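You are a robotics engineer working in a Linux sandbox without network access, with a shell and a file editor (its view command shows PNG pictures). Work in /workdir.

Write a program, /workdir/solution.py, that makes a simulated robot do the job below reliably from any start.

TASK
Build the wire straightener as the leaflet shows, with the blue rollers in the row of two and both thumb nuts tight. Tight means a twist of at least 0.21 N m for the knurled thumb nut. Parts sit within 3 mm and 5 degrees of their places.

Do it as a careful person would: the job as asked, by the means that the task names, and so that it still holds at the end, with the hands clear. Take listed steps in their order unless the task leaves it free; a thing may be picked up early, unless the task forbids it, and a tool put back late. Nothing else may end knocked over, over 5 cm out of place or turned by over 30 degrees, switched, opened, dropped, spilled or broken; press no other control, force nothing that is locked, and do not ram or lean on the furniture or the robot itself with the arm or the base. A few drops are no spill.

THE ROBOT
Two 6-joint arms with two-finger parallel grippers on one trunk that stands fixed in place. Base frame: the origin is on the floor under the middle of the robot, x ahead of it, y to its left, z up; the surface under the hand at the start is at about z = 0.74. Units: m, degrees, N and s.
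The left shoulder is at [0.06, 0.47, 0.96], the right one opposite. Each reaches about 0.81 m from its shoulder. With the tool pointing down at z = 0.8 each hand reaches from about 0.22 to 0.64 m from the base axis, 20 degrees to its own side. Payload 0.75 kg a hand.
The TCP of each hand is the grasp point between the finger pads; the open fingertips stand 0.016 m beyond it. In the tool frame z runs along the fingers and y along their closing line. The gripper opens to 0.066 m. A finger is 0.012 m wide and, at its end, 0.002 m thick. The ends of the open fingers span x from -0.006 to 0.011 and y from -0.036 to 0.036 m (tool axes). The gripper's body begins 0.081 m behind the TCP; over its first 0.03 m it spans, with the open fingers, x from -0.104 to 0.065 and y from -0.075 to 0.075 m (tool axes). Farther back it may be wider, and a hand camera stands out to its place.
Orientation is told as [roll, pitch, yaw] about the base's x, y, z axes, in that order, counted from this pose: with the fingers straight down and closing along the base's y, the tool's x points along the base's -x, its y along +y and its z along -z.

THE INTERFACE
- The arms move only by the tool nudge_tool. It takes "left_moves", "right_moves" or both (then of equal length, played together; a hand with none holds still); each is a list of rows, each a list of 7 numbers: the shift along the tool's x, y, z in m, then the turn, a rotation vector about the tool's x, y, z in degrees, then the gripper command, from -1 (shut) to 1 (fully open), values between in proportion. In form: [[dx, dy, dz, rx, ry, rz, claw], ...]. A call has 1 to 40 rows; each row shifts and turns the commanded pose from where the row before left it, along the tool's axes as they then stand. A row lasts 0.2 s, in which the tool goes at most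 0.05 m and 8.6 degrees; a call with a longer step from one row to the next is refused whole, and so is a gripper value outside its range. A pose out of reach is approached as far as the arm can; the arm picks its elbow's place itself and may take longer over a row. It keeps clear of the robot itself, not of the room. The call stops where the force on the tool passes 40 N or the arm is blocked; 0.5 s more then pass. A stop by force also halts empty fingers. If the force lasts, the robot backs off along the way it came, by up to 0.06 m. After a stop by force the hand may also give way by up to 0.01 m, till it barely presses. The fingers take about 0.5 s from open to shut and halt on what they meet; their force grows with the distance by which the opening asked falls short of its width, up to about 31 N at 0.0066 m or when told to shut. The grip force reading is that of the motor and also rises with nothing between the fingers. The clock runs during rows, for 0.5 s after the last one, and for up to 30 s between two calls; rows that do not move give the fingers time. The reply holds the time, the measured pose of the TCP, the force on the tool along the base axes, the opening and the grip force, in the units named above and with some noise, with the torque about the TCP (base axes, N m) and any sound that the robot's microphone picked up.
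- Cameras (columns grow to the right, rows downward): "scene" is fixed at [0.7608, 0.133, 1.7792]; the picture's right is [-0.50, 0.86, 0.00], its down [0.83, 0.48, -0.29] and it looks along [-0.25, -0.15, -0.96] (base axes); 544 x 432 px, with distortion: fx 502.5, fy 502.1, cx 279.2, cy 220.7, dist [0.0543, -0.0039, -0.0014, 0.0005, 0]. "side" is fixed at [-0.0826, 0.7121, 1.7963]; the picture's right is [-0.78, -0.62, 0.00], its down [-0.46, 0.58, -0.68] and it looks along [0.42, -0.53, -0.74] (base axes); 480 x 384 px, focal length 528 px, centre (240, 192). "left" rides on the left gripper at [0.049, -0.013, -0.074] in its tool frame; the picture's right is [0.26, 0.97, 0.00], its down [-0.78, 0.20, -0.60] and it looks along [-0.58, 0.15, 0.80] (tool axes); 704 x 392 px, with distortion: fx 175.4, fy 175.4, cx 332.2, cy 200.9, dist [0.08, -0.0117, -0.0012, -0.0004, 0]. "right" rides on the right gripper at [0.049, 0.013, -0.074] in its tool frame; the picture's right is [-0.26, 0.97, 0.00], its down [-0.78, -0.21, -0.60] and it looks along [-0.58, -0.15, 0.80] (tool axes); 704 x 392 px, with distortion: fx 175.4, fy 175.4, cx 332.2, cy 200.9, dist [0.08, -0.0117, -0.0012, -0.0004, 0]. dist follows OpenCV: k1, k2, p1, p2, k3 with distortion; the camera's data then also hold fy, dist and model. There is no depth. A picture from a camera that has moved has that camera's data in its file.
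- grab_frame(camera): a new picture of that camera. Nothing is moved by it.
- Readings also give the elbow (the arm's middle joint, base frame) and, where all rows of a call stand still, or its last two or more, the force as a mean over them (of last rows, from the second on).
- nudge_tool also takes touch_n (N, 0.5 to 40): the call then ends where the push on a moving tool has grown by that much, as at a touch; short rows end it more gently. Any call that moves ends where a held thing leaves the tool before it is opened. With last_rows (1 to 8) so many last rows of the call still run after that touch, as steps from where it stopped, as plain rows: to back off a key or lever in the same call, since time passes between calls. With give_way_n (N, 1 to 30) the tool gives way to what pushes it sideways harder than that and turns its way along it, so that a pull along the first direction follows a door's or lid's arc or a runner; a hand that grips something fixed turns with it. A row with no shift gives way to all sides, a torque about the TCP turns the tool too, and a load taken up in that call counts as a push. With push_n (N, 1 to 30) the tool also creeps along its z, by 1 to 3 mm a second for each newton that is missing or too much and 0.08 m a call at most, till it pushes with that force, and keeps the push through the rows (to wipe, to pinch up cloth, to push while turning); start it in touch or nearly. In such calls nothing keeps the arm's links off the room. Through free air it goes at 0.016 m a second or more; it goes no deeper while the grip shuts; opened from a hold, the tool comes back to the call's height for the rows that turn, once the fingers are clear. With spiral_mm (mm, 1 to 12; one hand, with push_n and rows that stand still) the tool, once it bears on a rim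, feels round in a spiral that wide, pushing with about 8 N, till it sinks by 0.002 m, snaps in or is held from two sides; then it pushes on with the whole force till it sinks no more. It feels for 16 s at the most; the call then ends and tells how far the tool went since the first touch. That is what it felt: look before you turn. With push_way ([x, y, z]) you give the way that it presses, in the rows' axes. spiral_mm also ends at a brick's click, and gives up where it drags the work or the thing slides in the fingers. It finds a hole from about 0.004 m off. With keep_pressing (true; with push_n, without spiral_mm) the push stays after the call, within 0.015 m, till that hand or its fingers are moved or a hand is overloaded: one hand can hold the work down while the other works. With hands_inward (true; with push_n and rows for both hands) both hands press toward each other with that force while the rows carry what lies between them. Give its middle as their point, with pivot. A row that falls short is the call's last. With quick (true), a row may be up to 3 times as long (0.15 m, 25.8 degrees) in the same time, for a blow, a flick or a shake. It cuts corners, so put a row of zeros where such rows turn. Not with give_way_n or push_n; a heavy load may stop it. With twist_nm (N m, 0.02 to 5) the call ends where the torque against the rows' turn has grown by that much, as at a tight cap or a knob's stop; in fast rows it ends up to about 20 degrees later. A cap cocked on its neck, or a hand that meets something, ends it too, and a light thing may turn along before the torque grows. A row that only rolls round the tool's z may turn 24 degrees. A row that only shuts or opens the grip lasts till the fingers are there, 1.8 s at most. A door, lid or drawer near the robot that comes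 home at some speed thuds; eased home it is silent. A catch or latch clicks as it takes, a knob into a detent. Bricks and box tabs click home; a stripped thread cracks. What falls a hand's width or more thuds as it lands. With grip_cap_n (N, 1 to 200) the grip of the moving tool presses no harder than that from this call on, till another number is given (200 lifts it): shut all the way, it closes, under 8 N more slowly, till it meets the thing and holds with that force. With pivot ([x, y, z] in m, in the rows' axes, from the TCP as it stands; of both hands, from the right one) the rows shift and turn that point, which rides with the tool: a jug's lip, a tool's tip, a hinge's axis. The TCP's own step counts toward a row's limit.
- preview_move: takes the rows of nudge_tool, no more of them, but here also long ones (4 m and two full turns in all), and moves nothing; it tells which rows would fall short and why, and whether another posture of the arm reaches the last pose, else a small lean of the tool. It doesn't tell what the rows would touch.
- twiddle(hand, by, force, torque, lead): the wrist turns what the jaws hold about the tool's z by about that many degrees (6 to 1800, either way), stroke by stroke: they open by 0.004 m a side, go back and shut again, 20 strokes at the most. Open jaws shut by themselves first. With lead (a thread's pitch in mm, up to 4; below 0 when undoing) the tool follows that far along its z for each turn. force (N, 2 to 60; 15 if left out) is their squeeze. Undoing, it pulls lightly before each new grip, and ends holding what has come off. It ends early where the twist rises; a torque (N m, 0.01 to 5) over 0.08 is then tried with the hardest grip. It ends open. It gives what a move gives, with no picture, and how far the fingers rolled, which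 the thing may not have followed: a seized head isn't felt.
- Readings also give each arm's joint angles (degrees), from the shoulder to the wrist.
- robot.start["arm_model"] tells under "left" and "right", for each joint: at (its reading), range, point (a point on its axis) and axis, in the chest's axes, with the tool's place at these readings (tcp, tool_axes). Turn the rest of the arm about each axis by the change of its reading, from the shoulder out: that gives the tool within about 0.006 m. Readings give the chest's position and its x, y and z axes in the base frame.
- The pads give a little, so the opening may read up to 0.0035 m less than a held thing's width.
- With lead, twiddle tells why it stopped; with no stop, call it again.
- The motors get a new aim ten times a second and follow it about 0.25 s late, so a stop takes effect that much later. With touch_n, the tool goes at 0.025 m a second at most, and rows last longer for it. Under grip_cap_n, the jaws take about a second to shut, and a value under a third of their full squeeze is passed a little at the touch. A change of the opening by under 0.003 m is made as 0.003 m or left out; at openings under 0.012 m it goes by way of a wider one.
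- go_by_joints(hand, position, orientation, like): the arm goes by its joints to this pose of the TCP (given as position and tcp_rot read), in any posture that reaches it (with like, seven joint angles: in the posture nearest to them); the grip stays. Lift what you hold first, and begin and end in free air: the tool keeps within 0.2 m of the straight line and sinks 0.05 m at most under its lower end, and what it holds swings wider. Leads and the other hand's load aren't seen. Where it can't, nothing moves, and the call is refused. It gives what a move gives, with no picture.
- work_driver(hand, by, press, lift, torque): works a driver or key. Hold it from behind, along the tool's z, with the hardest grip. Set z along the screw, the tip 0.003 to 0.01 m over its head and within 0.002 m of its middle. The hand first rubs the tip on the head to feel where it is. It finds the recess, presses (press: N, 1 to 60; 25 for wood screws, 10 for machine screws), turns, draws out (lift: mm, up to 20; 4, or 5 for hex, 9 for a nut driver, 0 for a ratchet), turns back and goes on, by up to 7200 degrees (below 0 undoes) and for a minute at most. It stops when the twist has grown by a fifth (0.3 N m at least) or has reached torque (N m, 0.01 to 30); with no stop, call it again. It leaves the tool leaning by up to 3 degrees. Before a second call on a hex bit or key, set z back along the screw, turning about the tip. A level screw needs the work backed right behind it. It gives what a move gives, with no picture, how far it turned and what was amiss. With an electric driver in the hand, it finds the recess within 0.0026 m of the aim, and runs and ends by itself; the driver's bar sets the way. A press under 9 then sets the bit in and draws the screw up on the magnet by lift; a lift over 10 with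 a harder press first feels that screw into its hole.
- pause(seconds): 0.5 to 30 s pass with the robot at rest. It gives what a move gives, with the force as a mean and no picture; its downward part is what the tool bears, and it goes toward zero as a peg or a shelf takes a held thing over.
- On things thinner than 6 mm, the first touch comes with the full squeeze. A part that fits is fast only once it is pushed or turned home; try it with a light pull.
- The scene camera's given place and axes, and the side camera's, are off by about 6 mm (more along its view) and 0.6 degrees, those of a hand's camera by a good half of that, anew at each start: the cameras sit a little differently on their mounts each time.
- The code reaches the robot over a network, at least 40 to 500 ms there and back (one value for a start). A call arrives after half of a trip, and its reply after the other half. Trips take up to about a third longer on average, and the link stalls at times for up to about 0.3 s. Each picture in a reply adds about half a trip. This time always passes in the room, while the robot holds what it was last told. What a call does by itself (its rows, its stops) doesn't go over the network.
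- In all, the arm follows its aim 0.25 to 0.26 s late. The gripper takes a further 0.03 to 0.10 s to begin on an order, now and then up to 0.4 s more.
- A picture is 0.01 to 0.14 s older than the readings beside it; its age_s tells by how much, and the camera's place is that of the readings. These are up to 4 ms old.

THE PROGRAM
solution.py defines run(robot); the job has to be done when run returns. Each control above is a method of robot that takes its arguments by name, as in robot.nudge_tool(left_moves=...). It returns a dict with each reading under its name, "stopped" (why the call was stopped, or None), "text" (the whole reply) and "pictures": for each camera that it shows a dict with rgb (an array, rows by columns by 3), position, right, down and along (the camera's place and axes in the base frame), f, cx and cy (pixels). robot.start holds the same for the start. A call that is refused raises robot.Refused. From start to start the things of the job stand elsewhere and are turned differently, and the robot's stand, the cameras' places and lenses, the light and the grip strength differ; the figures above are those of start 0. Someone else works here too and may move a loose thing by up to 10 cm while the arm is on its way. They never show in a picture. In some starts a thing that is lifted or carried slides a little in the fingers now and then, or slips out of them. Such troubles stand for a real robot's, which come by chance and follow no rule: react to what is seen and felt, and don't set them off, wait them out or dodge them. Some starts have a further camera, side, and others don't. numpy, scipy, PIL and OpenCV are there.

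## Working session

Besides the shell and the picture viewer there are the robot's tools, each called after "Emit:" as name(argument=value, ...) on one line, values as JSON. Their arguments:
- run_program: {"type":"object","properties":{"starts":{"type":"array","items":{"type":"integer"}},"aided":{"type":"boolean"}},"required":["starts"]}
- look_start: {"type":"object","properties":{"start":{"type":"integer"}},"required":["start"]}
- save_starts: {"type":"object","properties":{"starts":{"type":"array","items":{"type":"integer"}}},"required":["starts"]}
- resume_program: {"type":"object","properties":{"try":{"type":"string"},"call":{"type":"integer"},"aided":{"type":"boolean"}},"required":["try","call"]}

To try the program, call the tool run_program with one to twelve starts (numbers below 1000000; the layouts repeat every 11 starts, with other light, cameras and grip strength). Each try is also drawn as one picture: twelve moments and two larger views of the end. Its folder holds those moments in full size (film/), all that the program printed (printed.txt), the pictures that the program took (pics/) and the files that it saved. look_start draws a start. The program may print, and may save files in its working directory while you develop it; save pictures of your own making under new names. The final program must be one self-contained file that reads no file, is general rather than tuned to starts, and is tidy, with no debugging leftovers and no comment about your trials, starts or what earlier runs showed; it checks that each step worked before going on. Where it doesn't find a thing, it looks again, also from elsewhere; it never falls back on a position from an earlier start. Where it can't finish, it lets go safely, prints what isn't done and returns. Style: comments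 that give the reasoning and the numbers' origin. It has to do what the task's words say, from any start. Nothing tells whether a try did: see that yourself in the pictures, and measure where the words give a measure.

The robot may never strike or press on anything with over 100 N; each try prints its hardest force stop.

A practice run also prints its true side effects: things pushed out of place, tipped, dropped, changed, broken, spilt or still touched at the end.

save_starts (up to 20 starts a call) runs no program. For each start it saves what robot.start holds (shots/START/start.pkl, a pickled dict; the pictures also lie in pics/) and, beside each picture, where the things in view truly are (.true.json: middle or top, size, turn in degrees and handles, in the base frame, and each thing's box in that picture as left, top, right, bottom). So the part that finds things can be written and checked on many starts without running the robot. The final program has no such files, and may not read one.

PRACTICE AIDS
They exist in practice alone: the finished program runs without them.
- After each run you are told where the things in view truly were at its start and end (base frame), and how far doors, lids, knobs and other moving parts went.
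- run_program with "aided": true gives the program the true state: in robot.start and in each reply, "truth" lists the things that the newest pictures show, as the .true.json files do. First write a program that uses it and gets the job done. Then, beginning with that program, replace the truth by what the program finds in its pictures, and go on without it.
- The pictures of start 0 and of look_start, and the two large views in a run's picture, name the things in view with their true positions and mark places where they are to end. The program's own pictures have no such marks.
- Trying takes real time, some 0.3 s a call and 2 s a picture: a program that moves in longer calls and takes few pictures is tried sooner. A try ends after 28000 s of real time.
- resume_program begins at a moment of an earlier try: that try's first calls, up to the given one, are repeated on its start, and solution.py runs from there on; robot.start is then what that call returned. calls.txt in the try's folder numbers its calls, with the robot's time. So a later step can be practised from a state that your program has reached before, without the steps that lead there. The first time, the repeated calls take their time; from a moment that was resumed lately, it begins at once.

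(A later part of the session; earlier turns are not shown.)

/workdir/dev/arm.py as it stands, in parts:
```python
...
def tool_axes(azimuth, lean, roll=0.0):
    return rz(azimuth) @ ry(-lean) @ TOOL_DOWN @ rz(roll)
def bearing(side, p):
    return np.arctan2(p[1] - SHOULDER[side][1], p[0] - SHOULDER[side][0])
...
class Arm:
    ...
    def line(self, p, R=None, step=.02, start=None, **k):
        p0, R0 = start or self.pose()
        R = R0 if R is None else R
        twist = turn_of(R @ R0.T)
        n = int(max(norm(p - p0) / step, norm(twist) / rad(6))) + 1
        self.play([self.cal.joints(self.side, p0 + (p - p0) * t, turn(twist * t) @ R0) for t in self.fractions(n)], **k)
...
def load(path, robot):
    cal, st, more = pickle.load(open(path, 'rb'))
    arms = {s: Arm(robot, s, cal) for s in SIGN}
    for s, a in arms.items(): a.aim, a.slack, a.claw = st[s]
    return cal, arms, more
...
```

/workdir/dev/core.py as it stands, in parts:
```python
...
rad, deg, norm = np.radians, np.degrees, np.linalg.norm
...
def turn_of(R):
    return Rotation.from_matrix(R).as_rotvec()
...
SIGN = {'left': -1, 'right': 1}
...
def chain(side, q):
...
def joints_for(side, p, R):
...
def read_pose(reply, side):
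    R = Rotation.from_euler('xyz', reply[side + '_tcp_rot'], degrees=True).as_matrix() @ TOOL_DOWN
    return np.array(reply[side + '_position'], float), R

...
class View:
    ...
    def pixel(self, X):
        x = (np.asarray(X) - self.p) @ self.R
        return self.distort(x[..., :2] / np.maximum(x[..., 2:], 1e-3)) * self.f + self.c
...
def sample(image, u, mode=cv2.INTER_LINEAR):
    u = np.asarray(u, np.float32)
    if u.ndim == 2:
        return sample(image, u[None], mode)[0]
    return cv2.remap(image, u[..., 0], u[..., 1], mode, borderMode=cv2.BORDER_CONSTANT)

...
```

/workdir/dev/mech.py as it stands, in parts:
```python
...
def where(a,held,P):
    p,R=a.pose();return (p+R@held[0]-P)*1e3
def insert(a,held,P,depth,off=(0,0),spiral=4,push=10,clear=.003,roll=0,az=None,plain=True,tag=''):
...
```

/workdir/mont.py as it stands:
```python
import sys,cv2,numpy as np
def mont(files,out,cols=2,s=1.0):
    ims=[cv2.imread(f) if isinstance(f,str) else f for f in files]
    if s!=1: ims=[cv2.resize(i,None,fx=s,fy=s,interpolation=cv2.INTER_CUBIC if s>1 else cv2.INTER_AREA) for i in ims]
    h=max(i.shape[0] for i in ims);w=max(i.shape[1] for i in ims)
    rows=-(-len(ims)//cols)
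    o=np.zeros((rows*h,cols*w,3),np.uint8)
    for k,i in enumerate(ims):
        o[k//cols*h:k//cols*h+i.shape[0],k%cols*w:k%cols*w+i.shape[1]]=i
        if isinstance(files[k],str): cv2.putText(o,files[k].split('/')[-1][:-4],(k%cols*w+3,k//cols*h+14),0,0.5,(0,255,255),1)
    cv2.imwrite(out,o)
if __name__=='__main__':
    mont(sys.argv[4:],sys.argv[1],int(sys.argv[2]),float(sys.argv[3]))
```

Emit:
resume_program(try="009_start0", call=68)

```text
start 0: the program ran to its end; ended at 188 s after 47 calls; force stops 0; side effects: none; picture: runs/012_start0/film.png
truly, at the start (base frame, m): straightener base middle [0.504, -0.013, 0.77], turned -74.0 degrees; steel axle middle [0.576, 0.393, 0.762], turned -8.0 degrees; flanged bronze bush middle [0.444, 0.262, 0.768], turned 22.0 degrees; white guide roller middle [0.532, -0.225, 0.766], turned 158.0 degrees; steel axle middle [0.644, 0.267, 0.762], turned -125.0 degrees; flanged bronze bush middle [0.438, 0.371, 0.768], turned 150.0 degrees; white guide roller middle [0.432, -0.269, 0.766], turned -94.0 degrees; steel axle middle [0.641, 0.198, 0.762], turned 25.0 degrees; flanged bronze bush middle [0.587, 0.187, 0.768], turned 121.0 degrees; white guide roller middle [0.532, -0.365, 0.766], turned 53.0 degrees; steel axle middle [0.643, 0.39, 0.762], turned 133.0 degrees; flanged bronze bush middle [0.558, 0.144, 0.768], turned 68.0 degrees; blue guide roller middle [0.496, -0.293, 0.766], turned -153.0 degrees; steel axle middle [0.673, 0.157, 0.748], turned 78.0 degrees; flanged bronze bush middle [0.415, 0.199, 0.75], turned -53.0 degrees; blue guide roller middle [0.45, -0.191, 0.766], turned 46.0 degrees
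truly, at the end (base frame, m): straightener base middle [0.356, -0.062, 0.77], turned -6.0 degrees; steel axle middle [0.576, 0.393, 0.762], turned -8.0 degrees; flanged bronze bush middle [0.444, 0.262, 0.768], turned 22.0 degrees; white guide roller middle [0.532, -0.225, 0.766], turned 158.0 degrees; steel axle middle [0.644, 0.267, 0.762], turned -125.0 degrees; flanged bronze bush middle [0.438, 0.371, 0.768], turned 150.0 degrees; white guide roller middle [0.432, -0.269, 0.766], turned -94.0 degrees; steel axle middle [0.641, 0.198, 0.762], turned 25.0 degrees; flanged bronze bush middle [0.587, 0.187, 0.768], turned 121.0 degrees; white guide roller middle [0.532, -0.365, 0.766], turned 53.0 degrees; steel axle middle [0.643, 0.39, 0.762], turned 133.0 degrees; flanged bronze bush middle [0.558, 0.144, 0.768], turned 68.0 degrees; blue guide roller middle [0.496, -0.293, 0.766], turned -153.0 degrees; steel axle middle [0.673, 0.157, 0.748], turned 78.0 degrees; flanged bronze bush middle [0.415, 0.199, 0.75], turned -53.0 degrees; blue guide roller middle [0.45, -0.191, 0.766], turned 46.0 degrees
.13 -0.28  0.09]
zero  [-1.73 -0.87 -2.44] [ 0.13  0.09  0.41 -0.13 -0.3   0.1 ]
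zero  [-1.83 -0.87 -2.54] [ 0.14  0.09  0.43 -0.13 -0.33  0.11]
zero  [-1.83 -0.87 -2.55] [ 0.14  0.14  0.34 -0.14 -0.18  0.02]
zero  [-1.93 -0.97 -2.65] [ 0.14  0.13  0.38 -0.14 -0.22  0.02]
updown [-1.24  0.33 -1.4 ] [ 0.19  0.05  0.23 -0.12 -0.29  0.05]
updown [-1.04  0.53 -2.39] [ 0.18  0.15  0.28 -0.12 -0.54  0.05]
updown [-0.95  1.24 -1.7 ] [ 0.24  0.22 -0.   -0.12 -0.22  0.1 ]
updown [-1.44  0.44 -0.8 ] [ 0.22 -0.02  0.23 -0.12 -0.21 -0.02]
updown [-1.64  0.14 -1.  ] [ 0.21 -0.05  0.33 -0.13 -0.28 -0.02]
updown [-1.05  1.04  0.1 ] [ 0.23 -0.01 -0.   -0.12  0.01 -0.  ]
updown [-0.75  1.34 -1.3 ] [ 0.23  0.21 -0.07 -0.12 -0.14 -0.  ]
updown+still [-1.54  1.13 -0.72] [ 0.24  0.09 -0.   -0.    0.01  0.04]
updown+still [-1.54  1.23 -0.22] [ 0.25  0.05 -0.04 -0.    0.09  0.05]
updown+still [-1.94  0.83 -1.54] [ 0.26  0.16  0.07 -0.01 -0.03  0.06]
updown+still [-1.74  1.13 -1.12] [ 0.26  0.11  0.05 -0.   -0.07  0.06]
y.5 [-1.85  1.03 -1.34] [ 0.26  0.17  0.   -0.01  0.03  0.07]
y.5 [-1.95  0.93 -1.54] [ 0.27  0.17  0.05 -0.01 -0.02 -0.03]
y.5 [-2.05  0.83 -1.64] [ 0.27  0.16  0.09 -0.01 -0.05 -0.02]
y.5 [-2.15  0.84 -1.84] [ 0.28  0.17  0.12 -0.01 -0.09 -0.02]
y.5 [-2.25  0.74 -2.04] [ 0.28  0.17  0.17 -0.01 -0.14 -0.01]
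y.5 [-2.65  0.14 -2.47] [ 0.26  0.22  0.18 -0.02 -0.   -0.02]
y.5 [-3.46  0.65 -2.67] [ 0.38  0.21  0.24 -0.02 -0.05  0.09]
y.5 [-3.67  0.65 -2.77] [ 0.4   0.2   0.29 -0.02 -0.09  0.11]
y.5 [-4.18  1.16 -2.97] [ 0.49  0.22  0.29 -0.01 -0.11  0.2 ]
y.5 [-4.49  1.37 -3.07] [ 0.54  0.22  0.31 -0.01 -0.13  0.24]
y.5 [-4.6   1.67 -3.17] [ 0.57  0.26  0.27 -0.   -0.13  0.28]
y.5 [-4.7   1.67 -3.27] [ 0.58  0.26  0.29 -0.   -0.15  0.29]
y.5 [-4.91  2.08 -3.37] [ 0.64  0.29  0.25 -0.   -0.15  0.34]
y.5 [-5.63  2.79 -3.35] [ 0.76  0.24  0.34  0.01 -0.28  0.46]
z.5 [-5.73  2.8  -3.47] [ 0.77  0.3   0.27  0.01 -0.17  0.47]
z.5 [-6.04  2.9  -3.57] [ 0.81  0.29  0.31  0.01 -0.2   0.51]
z.5 [-6.04  3.   -3.67] [ 0.82  0.31  0.29  0.01 -0.2   0.51]
z.5 [-6.14  3.   -3.67] [ 0.83  0.3   0.31  0.01 -0.21  0.52]
z.5 [-6.14  3.41 -3.85] [ 0.86  0.31  0.33  0.02 -0.34  0.55]
z.5 [-6.25  3.41 -3.95] [ 0.87  0.31  0.36  0.02 -0.37  0.56]
z.5 [-6.35  3.41 -4.05] [ 0.88  0.31  0.38  0.02 -0.39  0.57]
z.5 [-5.85  3.7  -6.06] [ 0.86  0.62  0.29  0.02 -0.6   0.55]
z.5 [-6.05  3.4  -6.38] [ 0.85  0.65  0.3   0.01 -0.55  0.55]
z.5 [-5.95  3.6  -6.56] [ 0.86  0.65  0.34  0.02 -0.69  0.56]
```

```bash
cd /workdir && head -8 runs/012_start0/printed.txt; tail -48 runs/012_start0/calls.txt | head -14 | tr '\n' ';'; python3 - <<'E'
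import pickle,sys
sys.path.insert(0,'dev')
from arm import *
for run in ('010','011'):
  L=pickle.load(open(f'runs/{run}_start0/log.pkl','rb'))
  P=[l for l in L if l['kind']=='play']
  for side in SIGN:
    E=np.array([deg(l['q']-l['goal']) for l in P if l['side']==side and abs(np.array(eval([x for x in l['text'].split('\n') if x.startswith(side+'_wrist_force')][0].split(':')[1]))).max()<4]);
    if len(E): print(run,side,len(E),'mean',E.mean(0),'std',E.std(0));print(np.corrcoef(E.T))
E
```

```text
pause [-0.7  -0.29 -0.8 ] [ 0.04 -0.02  0.23 -0.   -0.2  -0.06]
pause [-0.91 -0.49 -1.22] [ 0.04  0.03  0.22 -0.01 -0.16 -0.05]
pause [-1.21 -0.59 -1.42] [ 0.06  0.01  0.31 -0.01 -0.22 -0.03]
pause [-1.51 -0.69 -1.74] [ 0.08  0.06  0.3  -0.01 -0.16 -0.01]
pause [-1.63 -0.77 -1.94] [ 0.13  0.06  0.35 -0.13 -0.21  0.1 ]
zero  [-1.62 -0.88 -2.34] [ 0.12  0.09  0.39 -0.13 -0.28  0.09]
zero  [-1.73 -0.87 -2.44] [ 0.13  0.09  0.41 -0.13 -0.3   0.1 ]
zero  [-1.83 -0.87 -2.54] [ 0.14  0.09  0.43 -0.13 -0.33  0.11]
68 102.8 s nudge_tool;69 105.6 s nudge_tool;70 108.0 s nudge_tool;71 109.8 s pause;72 111.6 s pause;73 113.4 s pause;74 115.2 s pause;75 117.0 s pause;76 118.1 s nudge_tool;77 119.1 s nudge_tool;78 120.1 s nudge_tool;79 121.1 s nudge_tool;80 122.1 s nudge_tool;81 125.6 s nudge_tool;010 left 75 mean [ 0.07  0.16  0.08  0.05 -0.02 -0.02] std [0.21 0.31 0.45 0.98 0.31 0.54]
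[[ 1.   -0.1   0.33  0.31  0.06 -0.36]
 [-0.1   1.   -0.34  0.14  0.28 -0.06]
 [ 0.33 -0.34  1.   -0.06 -0.7  -0.  ]
 [ 0.31  0.14 -0.06  1.    0.15 -0.93]
 [ 0.06  0.28 -0.7   0.15  1.   -0.1 ]
 [-0.36 -0.06 -0.   -0.93 -0.1   1.  ]]
011 left 78 mean [ 0.05  0.08 -0.06  0.02  0.22  0.04] std [0.25 0.47 0.7  1.13 0.67 1.1 ]
[[ 1.   -0.07 -0.2  -0.45  0.53  0.65]
 [-0.07  1.   -0.46 -0.11  0.25  0.01]
 [-0.2  -0.46  1.    0.09 -0.83 -0.15]
 [-0.45 -0.11  0.09  1.   -0.26 -0.92]
 [ 0.53  0.25 -0.83 -0.26  1.    0.44]
 [ 0.65  0.01 -0.15 -0.92  0.44  1.  ]]
011 right 74 mean [ 0.01  0.11  0.05  0.08 -0.02 -0.06] std [0.15 0.27 0.48 0.53 0.36 0.29]
[[ 1.    0.06  0.21  0.12 -0.17  0.1 ]
 [ 0.06  1.   -0.55 -0.31  0.54  0.18]
 [ 0.21 -0.55  1.    0.26 -0.9  -0.09]
 [ 0.12 -0.31  0.26  1.   -0.27 -0.73]
 [-0.17  0.54 -0.9  -0.27  1.    0.12]
 [ 0.1   0.18 -0.09 -0.73  0.12  1.  ]]
```

Emit:
save_starts(starts=[11,12,13,14,15,16,17,18,19,20,21,22,23,24,25,26,27,28,29,30])

```text
shots/11: start.pkl, pics/000_scene.true.json, pics/000_right.true.json, pics/000_left.true.json, pics/000_side.true.json
shots/12: start.pkl, pics/000_scene.true.json, pics/000_right.true.json, pics/000_left.true.json, pics/000_side.true.json
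shots/13: start.pkl, pics/000_scene.true.json, pics/000_right.true.json, pics/000_left.true.json, pics/000_side.true.json
shots/14: start.pkl, pics/000_scene.true.json, pics/000_right.true.json, pics/000_left.true.json, pics/000_side.true.json
shots/15: start.pkl, pics/000_scene.true.json, pics/000_right.true.json, pics/000_left.true.json, pics/000_side.true.json
shots/16: start.pkl, pics/000_scene.true.json, pics/000_right.true.json, pics/000_left.true.json, pics/000_side.true.json
shots/17: start.pkl, pics/000_scene.true.json, pics/000_right.true.json, pics/000_left.true.json, pics/000_side.true.json
shots/18: start.pkl, pics/000_scene.true.json, pics/000_right.true.json, pics/000_left.true.json, pics/000_side.true.json
shots/19: start.pkl, pics/000_scene.true.json, pics/000_right.true.json, pics/000_left.true.json, pics/000_side.true.json
shots/20: start.pkl, pics/000_scene.true.json, pics/000_right.true.json, pics/000_left.true.json, pics/000_side.true.json
shots/21: start.pkl, pics/000_scene.true.json, pics/000_right.true.json, pics/000_left.true.json, pics/000_side.true.json
shots/22: start.pkl, pics/000_scene.true.json, pics/000_right.true.json, pics/000_left.true.json, pics/000_side.true.json
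shots/23: start.pkl, pics/000_scene.true.json, pics/000_right.true.json, pics/000_left.true.json, pics/000_side.true.json
shots/24: start.pkl, pics/000_scene.true.json, pics/000_right.true.json, pics/000_left.true.json, pics/000_side.true.json
shots/25: start.pkl, pics/000_scene.true.json, pics/000_right.true.json, pics/000_left.true.json, pics/000_side.true.json
shots/26: start.pkl, pics/000_scene.true.json, pics/000_right.true.json, pics/000_left.true.json, pics/000_side.true.json
shots/27: start.pkl, pics/000_scene.true.json, pics/000_right.true.json, pics/000_left.true.json, pics/000_side.true.json
shots/28: start.pkl, pics/000_scene.true.json, pics/000_right.true.json, pics/000_left.true.json, pics/000_side.true.json
shots/29: start.pkl, pics/000_scene.true.json, pics/000_right.true.json, pics/000_left.true.json, pics/000_side.true.json
shots/30: start.pkl, pics/000_scene.true.json, pics/000_right.true.json, pics/000_left.true.json, pics/000_side.true.json
```

```bash
cd /workdir && cat runs/011_start0/pics/460_right.json | head -c 700; echo; python3 mont.py v/m.png 2 1.15 runs/011_start0/pics/{460,463,465,467}_right.png
```

```text
{"position": [0.5234, -0.279, 0.9329], "right": [0.2243, 0.9744, -0.0148], "down": [0.8131, -0.1788, 0.554], "along": [0.5371, -0.1363, -0.8323], "f": 175.4, "cx": 332.2, "cy": 200.9, "fy": 175.4, "dist": [0.08, -0.0117, -0.0012, -0.0004, 0], "model": "radial", "age_s": 0.125}
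```

View /workdir/v/m.png

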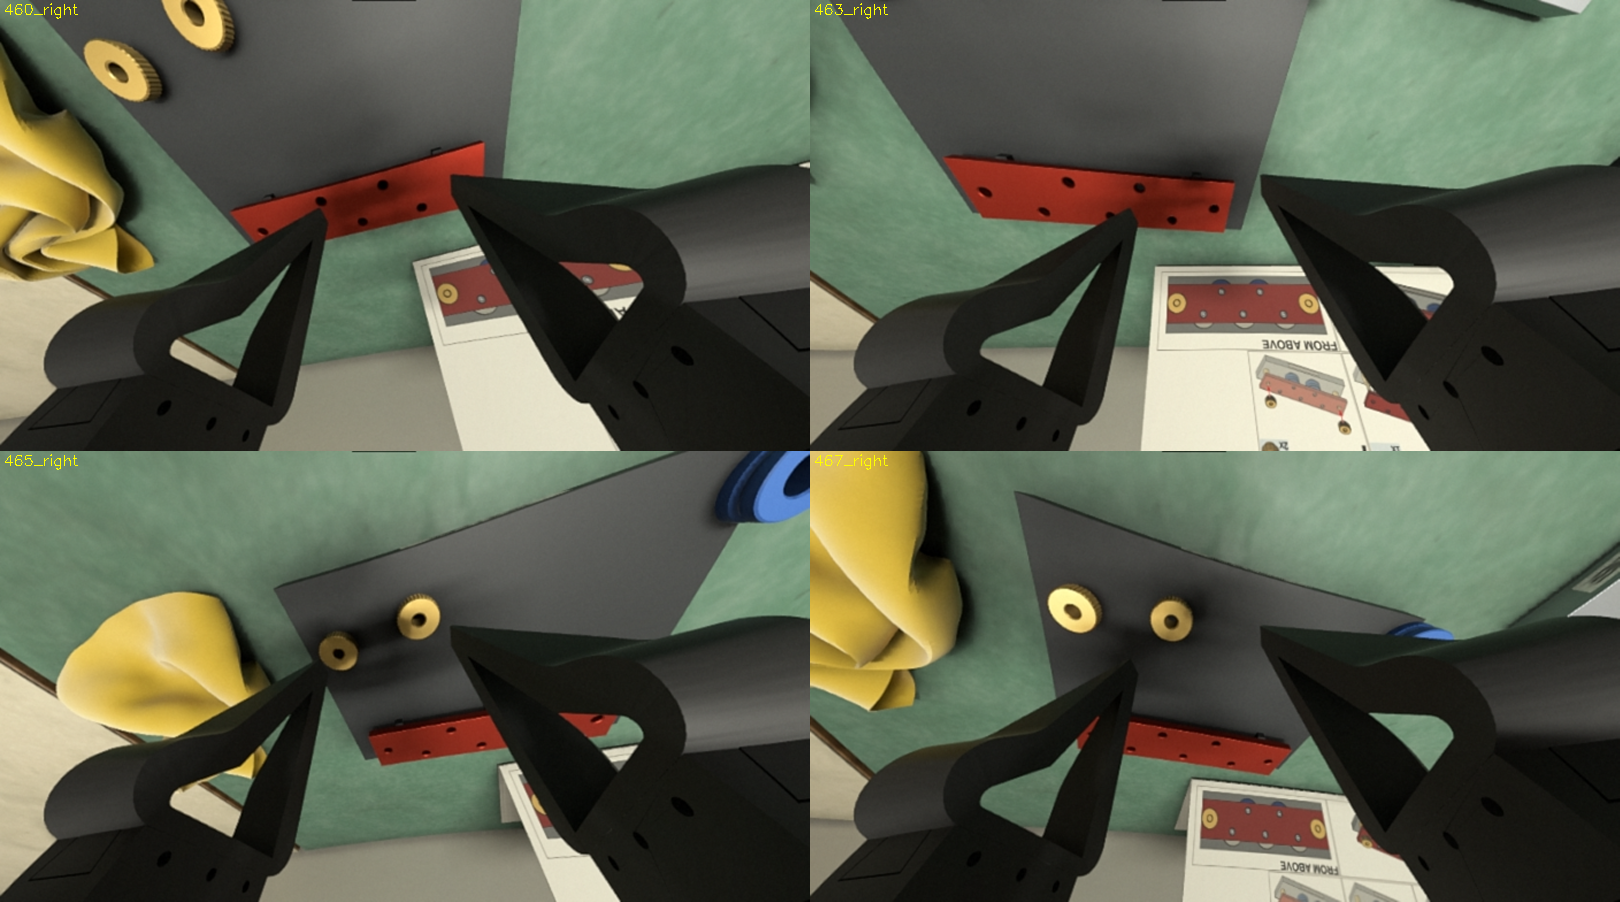

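```bash
cd /workdir/dev && cat > c1.py <<'E'
from core import *
import pickle,json
np.set_printoptions(suppress=True,linewidth=200,precision=2)
for s in range(0,31,1):
    st=pickle.load(open(f'../shots/{s}/start.pkl','rb'))
    out=[]
    for cam in ('scene','left','right'):
        v=View(st['pictures'][cam]);f=cv2.GaussianBlur(v.rgb.astype(np.float32),(0,0),.8)
        a,b=np.log((f[...,0]+8)/(f[...,1]+8)),np.log((f[...,2]+8)/(f[...,1]+8))
        g=(a+b<-.22)&(a<-.03)&(f[...,1]>50)
        noise=np.median(abs(v.rgb.astype(float)-cv2.GaussianBlur(v.rgb.astype(np.float32),(0,0),1.2))[g])
        o=f'{cam[0]} {np.median(f[g],0).round()} {np.median(a[g]):.2f} {np.median(b[g]):.2f} n{noise:.1f}'
        if cam=='scene':
            for P in ((.52,.27,.758),(.53,-.3,.758),(.1,0,.83)):
                u=v.pixel(np.array(P)+np.random.default_rng(0).uniform(-.04,.04,(50,3))*[1,1,0]);o+=f' | {np.median(sample(f[...,1],u)):.0f} {np.median(sample(a,u)):.2f} {np.median(sample(b,u)):.2f}'
        out.append(o)
    print(s,'   '.join(out))
E
python3 c1.py
```

```text
0 s [ 92. 110.  89.] -0.16 -0.20 n0.9 | 80 0.03 -0.06 | 69 0.03 -0.05 | 70 0.03 -0.04   l [111. 136. 112.] -0.18 -0.18 n1.5   r [108. 134. 109.] -0.20 -0.19 n0.7
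1 s [109. 124.  95.] -0.12 -0.25 n1.6 | 79 0.07 -0.10 | 79 0.07 -0.10 | 151 0.08 -0.10   l [129. 152. 119.] -0.15 -0.23 n1.5   r [114. 131.  98.] -0.13 -0.27 n0.7
2 s [108. 125.  98.] -0.13 -0.22 n1.3 | 90 0.07 -0.07 | 66 0.09 -0.09 | 130 0.07 -0.07   l [129. 145. 110.] -0.10 -0.25 n0.9   r [101. 120.  96.] -0.16 -0.20 n0.7
3 s [132. 157. 131.] -0.16 -0.17 n1.0 | 111 0.02 -0.04 | 107 0.02 -0.04 | 110 0.02 -0.03   l [170. 201. 173.] -0.16 -0.14 n1.5   r [116. 144. 122.] -0.20 -0.16 n0.9
4 s [119. 139. 108.] -0.14 -0.23 n1.4 | 98 0.05 -0.10 | 101 0.05 -0.09 | 97 0.05 -0.08   l [101. 118.  93.] -0.13 -0.22 n1.1   r [108. 131. 100.] -0.18 -0.25 n1.0
5 s [115. 126.  96.] -0.09 -0.25 n1.2 | 97 0.10 -0.12 | 85 0.09 -0.11 | 102 0.10 -0.11   l [121. 140. 109.] -0.14 -0.23 n1.2   r [ 98. 118.  89.] -0.17 -0.26 n0.9
6 s [121. 142. 114.] -0.15 -0.20 n1.0 | 111 0.05 -0.06 | 83 0.07 -0.07 | 150 0.05 -0.05   l [119. 147. 122.] -0.19 -0.17 n1.1   r [128. 156. 127.] -0.18 -0.19 n0.8
7 s [115. 128.  98.] -0.10 -0.25 n1.1 | 98 0.09 -0.11 | 83 0.08 -0.10 | 100 0.10 -0.12   l [109. 127.  97.] -0.13 -0.24 n0.6   r [104. 124.  99.] -0.16 -0.21 n0.8
8 s [ 97. 122. 100.] -0.22 -0.19 n1.6 | 79 -0.03 -0.04 | 80 -0.03 -0.04 | 135 -0.02 -0.04   l [118. 144. 118.] -0.17 -0.19 n1.0   r [ 91. 113.  93.] -0.20 -0.19 n1.0
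9 s [107. 129. 102.] -0.17 -0.22 n1.2 | 67 0.03 -0.08 | 86 0.03 -0.09 | 131 0.03 -0.07   l [119. 138. 107.] -0.13 -0.23 n1.3   r [115. 132.  98.] -0.12 -0.27 n0.9
10 s [110. 132. 109.] -0.16 -0.18 n1.1 | 89 0.03 -0.04 | 95 0.03 -0.03 | 107 0.03 -0.03   l [104. 126. 102.] -0.17 -0.19 n1.0   r [122. 145. 118.] -0.15 -0.19 n1.1
11 s [134. 157. 130.] -0.15 -0.18 n1.3 | 102 0.02 -0.05 | 121 0.03 -0.05 | 134 0.03 -0.04   l [131. 154. 126.] -0.15 -0.19 n0.9   r [136. 156. 126.] -0.14 -0.21 n1.4
12 s [100. 121. 104.] -0.18 -0.14 n1.2 | 85 0.02 0.01 | 71 0.01 0.01 | 117 0.03 0.01   l [109. 136. 119.] -0.19 -0.12 n1.2   r [ 91. 114.  96.] -0.20 -0.16 n0.7
13 s [125. 144. 115.] -0.13 -0.21 n1.6 | 101 0.06 -0.07 | 82 0.06 -0.06 | 143 0.06 -0.06   l [183. 207. 171.] -0.12 -0.18 n0.9   r [108. 137. 114.] -0.20 -0.16 n0.9
14 s [116. 133. 111.] -0.13 -0.17 n1.1 | 88 0.07 -0.02 | 84 0.07 -0.02 | 0 0.00 0.00   l [142. 165. 138.] -0.14 -0.17 n1.0   r [114. 134. 109.] -0.14 -0.19 n0.8
15 s [105. 121. 102.] -0.14 -0.16 n1.6 | 97 0.06 -0.03 | 83 0.06 -0.02 | 98 0.06 -0.01   l [101. 119.  97.] -0.14 -0.18 n0.6   r [107. 127. 104.] -0.16 -0.18 n1.5
16 s [114. 135. 107.] -0.16 -0.21 n1.0 | 79 0.03 -0.07 | 92 0.04 -0.07 | 139 0.04 -0.07   l [113. 134. 107.] -0.15 -0.21 n0.8   r [103. 122.  96.] -0.16 -0.22 n1.2
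17 s [ 92. 109.  92.] -0.16 -0.17 n0.8 | 88 0.03 -0.03 | 72 0.03 -0.02 | 87 0.04 -0.01   l [ 96. 116.  98.] -0.17 -0.15 n1.4   r [103. 122. 102.] -0.15 -0.17 n1.0
18 s [115. 129. 101.] -0.10 -0.23 n0.8 | 85 0.09 -0.08 | 80 0.09 -0.07 | 136 0.09 -0.07   l [116. 132. 104.] -0.12 -0.22 n1.2   r [116. 133. 106.] -0.12 -0.21 n0.8
19 s [113. 135. 117.] -0.16 -0.13 n1.4 | 105 0.02 0.00 | 78 0.03 0.00 | 69 0.03 -0.01   l [114. 140. 123.] -0.18 -0.12 n1.1   r [108. 127. 105.] -0.15 -0.17 n0.7
20 s [113. 129. 100.] -0.12 -0.23 n1.0 | 98 0.09 -0.10 | 80 0.09 -0.10 | 137 0.08 -0.09   l [120. 138. 106.] -0.12 -0.24 n0.7   r [102. 121.  95.] -0.16 -0.22 n0.9
21 s [137. 164. 144.] -0.16 -0.12 n1.4 | 130 0.02 0.01 | 94 0.01 0.02 | 112 0.02 -0.00   l [127. 153. 130.] -0.17 -0.15 n0.9   r [139. 159. 132.] -0.12 -0.17 n0.9
22 s [113. 142. 123.] -0.21 -0.14 n1.2 | 91 -0.03 -0.00 | 106 -0.02 -0.00 | 102 -0.02 0.01   l [119. 147. 124.] -0.19 -0.16 n1.0   r [120. 151. 126.] -0.20 -0.17 n0.9
23 s [104. 117.  94.] -0.12 -0.21 n1.2 | 74 0.08 -0.07 | 80 0.08 -0.07 | 133 0.08 -0.07   l [125. 151. 121.] -0.17 -0.21 n1.2   r [108. 138. 118.] -0.23 -0.15 n1.3
24 s [134. 155. 130.] -0.14 -0.17 n1.5 | 90 0.05 -0.04 | 97 0.06 -0.04 | 168 0.05 -0.03   l [129. 150. 126.] -0.14 -0.16 n1.6   r [159. 173. 138.] -0.07 -0.21 n0.9
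25 s [122. 140. 115.] -0.13 -0.19 n1.3 | 98 0.05 -0.06 | 102 0.06 -0.05 | 100 0.06 -0.04   l [129. 163. 139.] -0.22 -0.15 n0.8   r [105. 130. 108.] -0.20 -0.17 n0.8
26 s [142. 161. 133.] -0.11 -0.18 n1.3 | 84 0.07 -0.04 | 123 0.08 -0.04 | 134 0.08 -0.03   l [126. 151. 130.] -0.17 -0.15 n1.4   r [123. 139. 117.] -0.11 -0.16 n1.4
27 s [ 86. 101.  82.] -0.14 -0.18 n1.3 | 58 0.06 -0.04 | 71 0.06 -0.03 | 91 0.07 -0.03   l [116. 146. 122.] -0.21 -0.16 n0.8   r [115. 124.  94.] -0.07 -0.26 n0.9
28 s [109. 129. 103.] -0.16 -0.21 n1.5 | 93 0.04 -0.07 | 75 0.04 -0.06 | 124 0.05 -0.06   l [132. 155. 121.] -0.14 -0.23 n1.0   r [ 84. 100.  77.] -0.15 -0.23 n1.2
29 s [136. 156. 132.] -0.13 -0.15 n1.2 | 115 0.06 -0.02 | 104 0.06 -0.02 | 113 0.06 -0.01   l [112. 135. 114.] -0.17 -0.16 n0.8   r [131. 162. 140.] -0.19 -0.14 n1.4
30 s [111. 132. 114.] -0.16 -0.14 n1.1 | 87 0.03 0.01 | 99 0.03 0.00 | 104 0.03 0.01   l [109. 131. 116.] -0.16 -0.11 n0.7   r [112. 132. 111.] -0.15 -0.16 n1.3
```

```bash
cd /workdir/dev && cat > c2.py <<'E'
from core import *
import pickle,json,sys
sys.path.insert(0,'..')
from mont import mont
def tint(rgb):
    f=np.log(cv2.GaussianBlur(rgb.astype(np.float32),(0,0),.7)+8)
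    a,b,L=f[...,0]-f[...,1],f[...,2]-f[...,1],f.mean(2)
    g=(a+b<-.22)&(a<-.03)&(b<0)&(L>4.1)
    return a-np.median(a[g])-.19,b-np.median(b[g])-.15,L-np.median(L[g])
ims=[]
for s in (0,4,5,14,27,21):
    st=pickle.load(open(f'../shots/{s}/start.pkl','rb'))
    v=View(st['pictures']['scene']);a,b,L=tint(v.rgb)
    xs,ys=np.meshgrid(np.arange(.9,.3,-.0015),np.arange(.6,-.6,-.0015),indexing='ij')
    im=sample(v.rgb,v.pixel(np.dstack([xs,ys,xs*0+.74])))[...,::-1].copy()
    for x in np.arange(.4,.9,.1): cv2.line(im,(0,int((.9-x)/.0015)),(800,int((.9-x)/.0015)),(255,0,0),1)
    for y in np.arange(-.5,.6,.1): cv2.line(im,(int((.6-y)/.0015),0),(int((.6-y)/.0015),400),(255,0,0) if abs(y)>.01 else (0,0,255),1)
    ims.append(im)
mont(ims,'../v/m.png',2)
E
python3 c2.py
```

```text
(no output)
```

View /workdir/v/m.png

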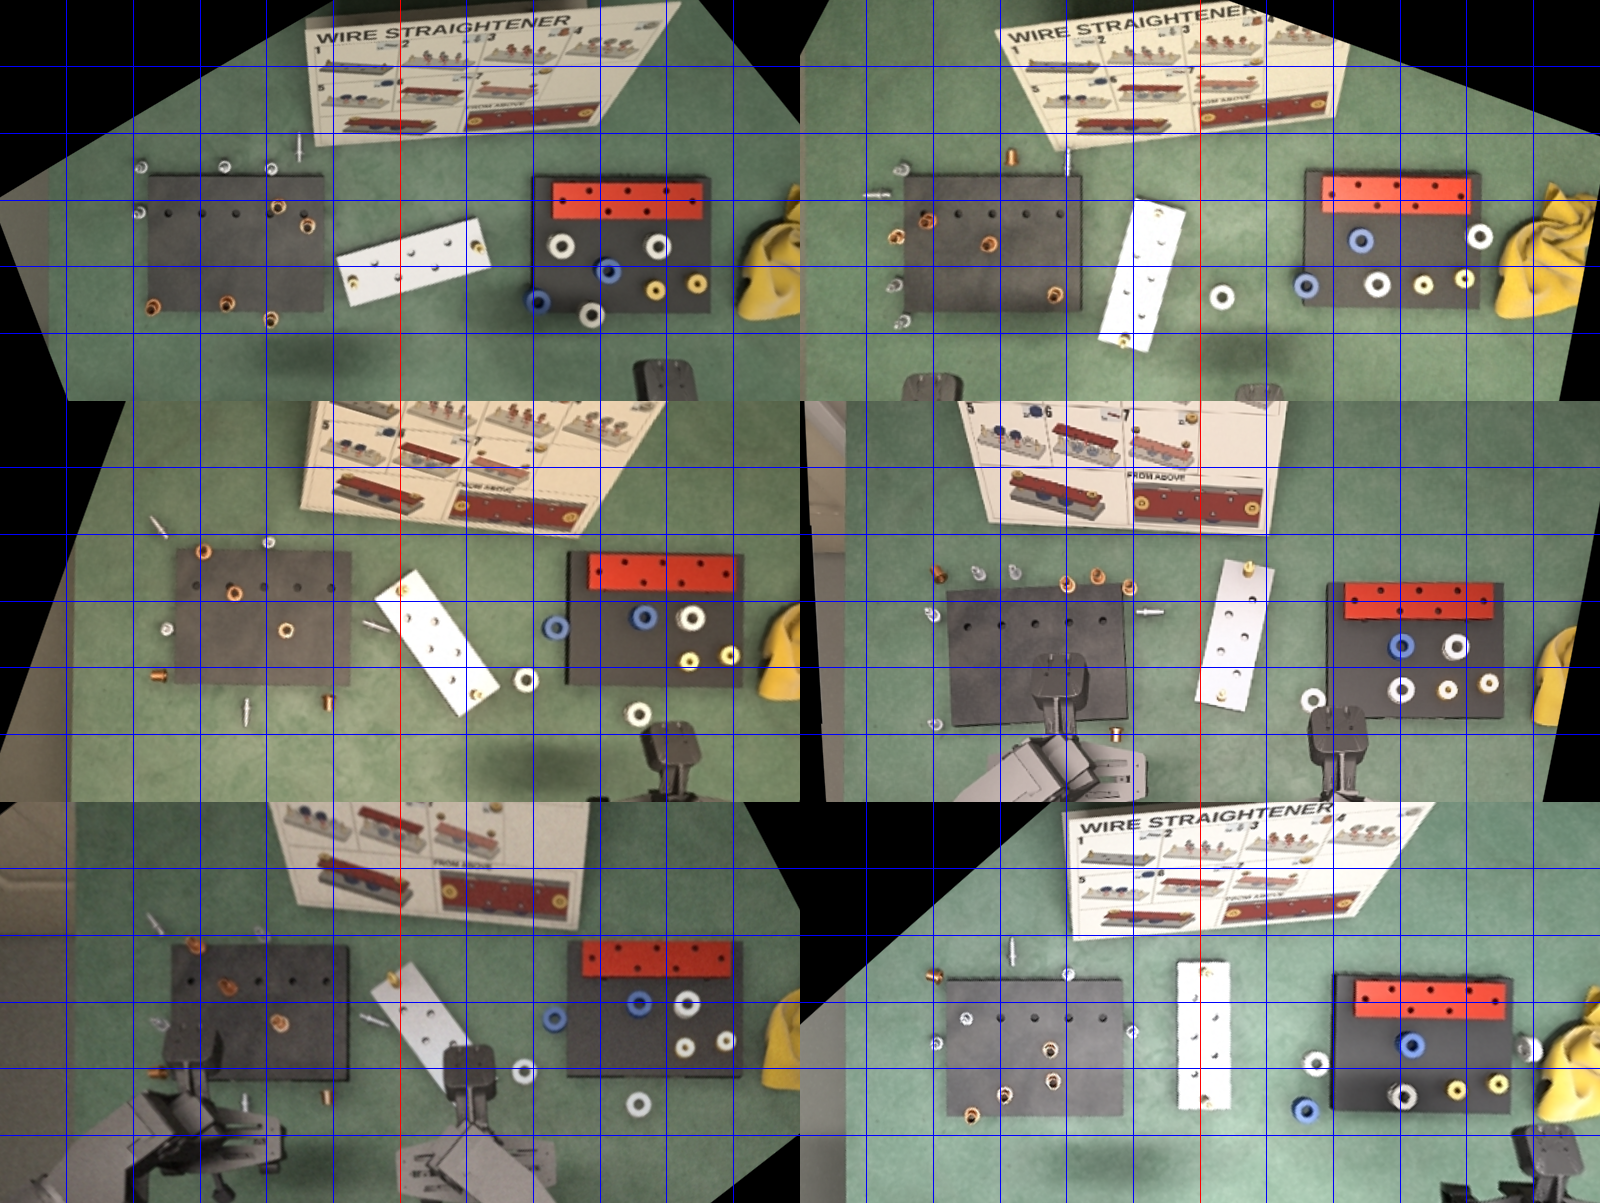

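```bash
cd /workdir && cat > solution.py <<'E'
import sys
sys.path.insert(0,'/workdir/dev')
from arm import *
def run(robot):
    rng=np.random.default_rng(0);out=[]
    sides=list(SIGN);cmd={s:read_pose(robot.start,s) for s in sides}
    def go(path):
        mv={}
        for s in sides:
            rows=[]
            for q in path[s]:
                p0,R0=cmd[s];p,R=chain(s,q)[:2];rows.append(list(R0.T@(p-p0))+list(deg(turn_of(R0.T@R)))+[1]);cmd[s]=p,R
            mv[s+'_moves']=rows
        r=robot.nudge_tool(**mv);r.pop('pictures',None)
        out.append((path,r))
        if r['stopped']: print(r['stopped'])
    P={'left':np.array([.34,.10,.84]),'right':np.array([.33,-.17,.84])}
    q0={s:joints_for(s,P[s],tool_axes(bearing(s,P[s]),rad(20 if s=='left' else 0))) for s in sides}
    a={s:joints_for(s,*cmd[s]) for s in sides}
    go({s:[a[s]+(q0[s]-a[s])*t for t in np.arange(1,31)/30] for s in sides})
    q=dict(q0)
    for k in range(130):
        n=rng.integers(1,6);size=rng.choice([.1,.25,.6,1.5]);hold=rng.integers(0,3);gain=rng.choice([0,.7,1,1.4]);path={}
        for s in sides:
            d=rad(size*rng.normal(0,1,6))*[.6,1,1,.6,.6,.6]-(q[s]-q0[s])*min(size,1)*.5
            d=d*min(1,n*rad(1.5)/abs(d).max())
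            sl=rad([.25,.65,.42,.1,.1,.2])*np.sign(d)*gain
            path[s]=[q[s]+d*min(1,(i+1)/n)+sl for i in range(n+hold)]+[q[s]+d]
            q[s]=q[s]+d
        go(path)
    pickle.dump(out,open('id.pkl','wb'))
E
```

```text
(no output)
```

Emit:
run_program(starts=[0,1])

```text
start 0: the program ran to its end; ended at 248 s after 131 calls; force stops 0; side effects: none; picture: runs/014_start0/film.png
truly, at the start (base frame, m): straightener base middle [0.504, -0.013, 0.77], turned -74.0 degrees; steel axle middle [0.576, 0.393, 0.762], turned -8.0 degrees; flanged bronze bush middle [0.444, 0.262, 0.768], turned 22.0 degrees; white guide roller middle [0.532, -0.225, 0.766], turned 158.0 degrees; steel axle middle [0.644, 0.267, 0.762], turned -125.0 degrees; flanged bronze bush middle [0.438, 0.371, 0.768], turned 150.0 degrees; white guide roller middle [0.432, -0.269, 0.766], turned -94.0 degrees; steel axle middle [0.641, 0.198, 0.762], turned 25.0 degrees; flanged bronze bush middle [0.587, 0.187, 0.768], turned 121.0 degrees; white guide roller middle [0.532, -0.365, 0.766], turned 53.0 degrees; steel axle middle [0.643, 0.39, 0.762], turned 133.0 degrees; flanged bronze bush middle [0.558, 0.144, 0.768], turned 68.0 degrees; blue guide roller middle [0.496, -0.293, 0.766], turned -153.0 degrees; steel axle middle [0.673, 0.157, 0.748], turned 78.0 degrees; flanged bronze bush middle [0.415, 0.199, 0.75], turned -53.0 degrees; blue guide roller middle [0.45, -0.191, 0.766], turned 46.0 degrees
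truly, at the end (base frame, m): straightener base middle [0.504, -0.013, 0.77], turned -74.0 degrees; steel axle middle [0.576, 0.393, 0.762], turned -8.0 degrees; flanged bronze bush middle [0.444, 0.262, 0.768], turned 22.0 degrees; white guide roller middle [0.532, -0.225, 0.766], turned 158.0 degrees; steel axle middle [0.644, 0.267, 0.762], turned -125.0 degrees; flanged bronze bush middle [0.438, 0.371, 0.768], turned 150.0 degrees; white guide roller middle [0.432, -0.269, 0.766], turned -94.0 degrees; steel axle middle [0.641, 0.198, 0.762], turned 25.0 degrees; flanged bronze bush middle [0.587, 0.187, 0.768], turned 121.0 degrees; white guide roller middle [0.532, -0.365, 0.766], turned 53.0 degrees; steel axle middle [0.643, 0.39, 0.762], turned 133.0 degrees; flanged bronze bush middle [0.558, 0.144, 0.768], turned 68.0 degrees; blue guide roller middle [0.496, -0.293, 0.766], turned -153.0 degrees; steel axle middle [0.673, 0.157, 0.748], turned 78.0 degrees; flanged bronze bush middle [0.415, 0.199, 0.75], turned -53.0 degrees; blue guide roller middle [0.45, -0.191, 0.766], turned 46.0 degrees

start 1: the program ran to its end; ended at 247 s after 131 calls; force stops 0; side effects: none; picture: runs/014_start1/film.png
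truly, at the start (base frame, m): straightener base middle [0.56, -0.006, 0.77], turned 19.0 degrees; steel axle middle [0.578, 0.338, 0.768], turned -178.0 degrees; flanged bronze bush middle [0.626, 0.24, 0.768], turned -30.0 degrees; white guide roller middle [0.531, -0.185, 0.757], turned -175.0 degrees; steel axle middle [0.565, 0.388, 0.762], turned -100.0 degrees; flanged bronze bush middle [0.519, 0.222, 0.768], turned -121.0 degrees; white guide roller middle [0.523, -0.263, 0.766], turned 97.0 degrees; steel axle middle [0.395, 0.118, 0.748], turned -126.0 degrees; flanged bronze bush middle [0.417, 0.368, 0.75], turned 154.0 degrees; white guide roller middle [0.539, -0.373, 0.766], turned 51.0 degrees; steel axle middle [0.672, 0.297, 0.748], turned -101.0 degrees; flanged bronze bush middle [0.565, 0.194, 0.768], turned -43.0 degrees; blue guide roller middle [0.534, -0.448, 0.766], turned -166.0 degrees; steel axle middle [0.417, 0.303, 0.762], turned -10.0 degrees; flanged bronze bush middle [0.628, 0.347, 0.768], turned 102.0 degrees; blue guide roller middle [0.463, -0.201, 0.766], turned -78.0 degrees
truly, at the end (base frame, m): straightener base middle [0.56, -0.006, 0.77], turned 19.0 degrees; steel axle middle [0.578, 0.338, 0.768], turned -178.0 degrees; flanged bronze bush middle [0.626, 0.24, 0.768], turned -30.0 degrees; white guide roller middle [0.531, -0.185, 0.757], turned -175.0 degrees; steel axle middle [0.565, 0.388, 0.762], turned -100.0 degrees; flanged bronze bush middle [0.519, 0.222, 0.768], turned -121.0 degrees; white guide roller middle [0.523, -0.263, 0.766], turned 97.0 degrees; steel axle middle [0.395, 0.118, 0.748], turned -126.0 degrees; flanged bronze bush middle [0.417, 0.368, 0.75], turned 154.0 degrees; white guide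 roller middle [0.539, -0.373, 0.766], turned 51.0 degrees; steel axle middle [0.672, 0.297, 0.748], turned -101.0 degrees; flanged bronze bush middle [0.565, 0.194, 0.768], turned -43.0 degrees; blue guide roller middle [0.534, -0.448, 0.766], turned -166.0 degrees; steel axle middle [0.417, 0.303, 0.762], turned -10.0 degrees; flanged bronze bush middle [0.628, 0.347, 0.768], turned 102.0 degrees; blue guide roller middle [0.463, -0.201, 0.766], turned -78.0 degrees
```

```bash
cd /workdir/dev && cat > id2.py <<'E'
from core import *
import pickle
from scipy.optimize import least_squares
np.set_printoptions(suppress=True,linewidth=200,precision=3)
def best_q(r,side):
    p,R=read_pose(r,side);q0=rad(np.array(r[side+'_joint angles'])[[0,1,3,4,5,6]]);q=q0.copy()
    for _ in range(2):
        pp,RR,pts,ax=chain(side,q)
        J=np.r_[np.cross(ax,pp-pts).T/.00005,ax.T/.0006,np.eye(6)/.0006]
        q=q+np.linalg.lstsq(J,np.r_[(p-pp)/.00005,turn_of(R@RR.T)/.0006,(q0-q)/.0006],rcond=None)[0]
    return q
D=[]
for s in (0,1):
    O=pickle.load(open(f'../runs/014_start{s}/id.pkl','rb'))
    for side in SIGN:
        Q=deg(np.array([best_q(r,side) for _,r in O]));Q2=deg(np.array([joints_for(side,*read_pose(r,side)) for _,r in O]))
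        if s==0: print((Q-Q2).mean(0),(Q-Q2).std(0))
        T=np.array([r['time_s'] for _,r in O]);N=np.array([len(p[side]) for p,_ in O]);gap=np.diff(T)-N[1:]*.2
        U=np.array([deg(np.array([O[k-1][0][side][-1]]*(8-N[k]+1)+O[k][0][side])) for k in range(1,len(O))])
        D.append((s,side,Q,U,gap,N[1:]))
    print('gap',np.percentile(gap,[0,25,50,75,100]))
def sim(x,q,U,gap,N,j):
    c,w,tau,creep,after=x;q=q.copy();dt=.04
    def step(q,u,dt):
        e=u+c-q;b=np.clip(e,-w,w);return q+(e-b)*(1-np.exp(-dt/tau))+b*dt*creep
    for k in range(8):
        on=k>=8-N
        for i in range(5): q=np.where(on,step(q,U[:,k,j]+(U[:,k+1,j]-U[:,k,j])*(i+1)/5,dt),q)
    for i in range(10): q=step(q,U[:,-1,j],after/10)
    return q
for s,side,Q,U,gap,N in D:
    for j in range(6):
        f=least_squares(lambda x:sim(np.r_[x,.5],Q[:-1,j],U,gap,N,j)-Q[1:,j],[0,.3,.15,.1],bounds=([-2,0,.02,0],[2,2,2,3]))
        print(s,side,j,f.x,'res %.3f'%f.fun.std(),'ac %.2f'%np.corrcoef(f.fun[1:],f.fun[:-1])[0,1])
pickle.dump(D,open('idD.pkl','wb'))
E
python3 id2.py
```

```text
[-0.004  0.008 -0.021  0.013  0.034 -0.032] [0.016 0.011 0.027 0.071 0.044 0.083]
[-0.002  0.014 -0.025  0.003  0.037 -0.021] [0.014 0.016 0.028 0.035 0.04  0.047]
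gap [0.7 0.8 0.8 0.9 1. ]
gap [0.7 0.8 0.8 0.8 1.1]
0 left 0 [-0.144  0.263  0.095  0.138] res 0.081 ac 0.24
0 left 1 [0.101 0.707 0.119 0.112] res 0.121 ac 0.14
0 left 2 [0.118 0.475 0.051 0.05 ] res 0.176 ac 0.34
0 left 3 [0.342 0.335 0.02  0.541] res 0.285 ac 0.21
0 left 4 [0.074 0.237 0.043 0.822] res 0.205 ac 0.22
0 left 5 [-0.747  0.062  0.937  0.064] res 0.325 ac 0.15
0 right 0 [-0.132  0.28   0.05   0.182] res 0.114 ac 0.36
0 right 1 [0.209 0.633 0.105 0.051] res 0.119 ac 0.26
0 right 2 [0.008 0.324 0.205 0.059] res 0.222 ac 0.55
0 right 3 [-0.181  0.139  0.04   0.125] res 0.119 ac 0.20
0 right 4 [-0.168  0.22   0.053  0.38 ] res 0.244 ac 0.25
0 right 5 [0.134 0.251 0.132 0.442] res 0.175 ac 0.21
1 left 0 [-0.105  0.318  0.081  0.015] res 0.082 ac 0.28
1 left 1 [0.027 0.688 0.1   0.136] res 0.095 ac 0.22
1 left 2 [0.111 0.423 0.069 0.141] res 0.149 ac 0.33
1 left 3 [0.365 0.146 0.107 0.178] res 0.287 ac 0.15
1 left 4 [0.106 0.254 0.02  1.568] res 0.170 ac 0.26
1 left 5 [-0.602  0.511  0.02   0.576] res 0.290 ac 0.21
1 right 0 [-0.156  0.285  0.1    0.075] res 0.100 ac 0.38
1 right 1 [0.294 0.664 0.104 0.056] res 0.090 ac 0.16
1 right 2 [-0.085  0.432  0.169  0.083] res 0.165 ac 0.45
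1 right 3 [0.261 0.146 0.092 0.54 ] res 0.123 ac 0.21
1 right 4 [0.012 0.486 0.023 1.139] res 0.240 ac 0.23
1 right 5 [-0.295  0.316  0.161  0.36 ] res 0.161 ac 0.16
```

```bash
cd /workdir/dev && cat > id3.py <<'E'
from core import *
import pickle
np.set_printoptions(suppress=True,linewidth=200,precision=2)
src=open('id2.py').read();exec(src[src.index('def sim'):src.index('for s,side,Q,U,gap,N in D')])
from scipy.optimize import least_squares
D=pickle.load(open('idD.pkl','rb'));im=np.full((4*260,1600,3),255,np.uint8)
for n,(s,side,Q,U,gap,N) in enumerate(D):
    res=[]
    for j in range(6):
        f=least_squares(lambda x:sim(np.r_[x,.5],Q[:-1,j],U,gap,N,j)-Q[1:,j],[0,.3,.15,.1],bounds=([-2,0,.02,0],[2,2,2,3]));res.append(-f.fun)
    res=np.array(res).T
    p,R,pts,ax=chain(side,rad(Q.mean(0)));J=np.r_[np.cross(ax,p-pts).T*1e3,deg(ax.T)]
    C=rad(res)@J.T;print(side,'cart std',C.std(0));print(np.corrcoef(res.T))
    for j in range(6):
        e=Q[1:,j]-U[:,-1,j];
        for k in range(len(e)-1):
            y=lambda v:int(n*260+(j%2)*130+65-v*90)
            cv2.line(im,(j//2*530+k*4,y(res[k,j])),(j//2*530+k*4+4,y(res[k+1,j])),(0,0,255) if j%2 else (255,0,0),1)
cv2.imwrite('../v/m.png',im)
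E
python3 id3.py
```

```text
left cart std [0.91 0.85 0.9  0.18 0.18 0.19]
[[ 1.   -0.18  0.17 -0.27 -0.03  0.31]
 [-0.18  1.   -0.51 -0.05  0.04  0.09]
 [ 0.17 -0.51  1.    0.15 -0.34 -0.17]
 [-0.27 -0.05  0.15  1.   -0.11 -0.81]
 [-0.03  0.04 -0.34 -0.11  1.    0.19]
 [ 0.31  0.09 -0.17 -0.81  0.19  1.  ]]
right cart std [0.87 0.99 0.9  0.16 0.14 0.13]
[[ 1.   -0.02 -0.34 -0.44  0.42  0.61]
 [-0.02  1.   -0.49  0.01  0.01 -0.11]
 [-0.34 -0.49  1.    0.32 -0.55 -0.23]
 [-0.44  0.01  0.32  1.   -0.38 -0.6 ]
 [ 0.42  0.01 -0.55 -0.38  1.    0.37]
 [ 0.61 -0.11 -0.23 -0.6   0.37  1.  ]]
left cart std [0.77 0.79 0.68 0.17 0.15 0.17]
[[ 1.   -0.04 -0.01 -0.22 -0.02  0.27]
 [-0.04  1.   -0.59 -0.11  0.2   0.12]
 [-0.01 -0.59  1.    0.18 -0.42 -0.19]
 [-0.22 -0.11  0.18  1.   -0.21 -0.79]
 [-0.02  0.2  -0.42 -0.21  1.    0.12]
 [ 0.27  0.12 -0.19 -0.79  0.12  1.  ]]
right cart std [0.67 0.88 0.73 0.16 0.15 0.13]
[[ 1.   -0.12 -0.33 -0.42  0.24  0.54]
 [-0.12  1.   -0.39  0.19 -0.07 -0.04]
 [-0.33 -0.39  1.    0.08 -0.51 -0.19]
 [-0.42  0.19  0.08  1.   -0.17 -0.59]
 [ 0.24 -0.07 -0.51 -0.17  1.    0.18]
 [ 0.54 -0.04 -0.19 -0.59  0.18  1.  ]]
```

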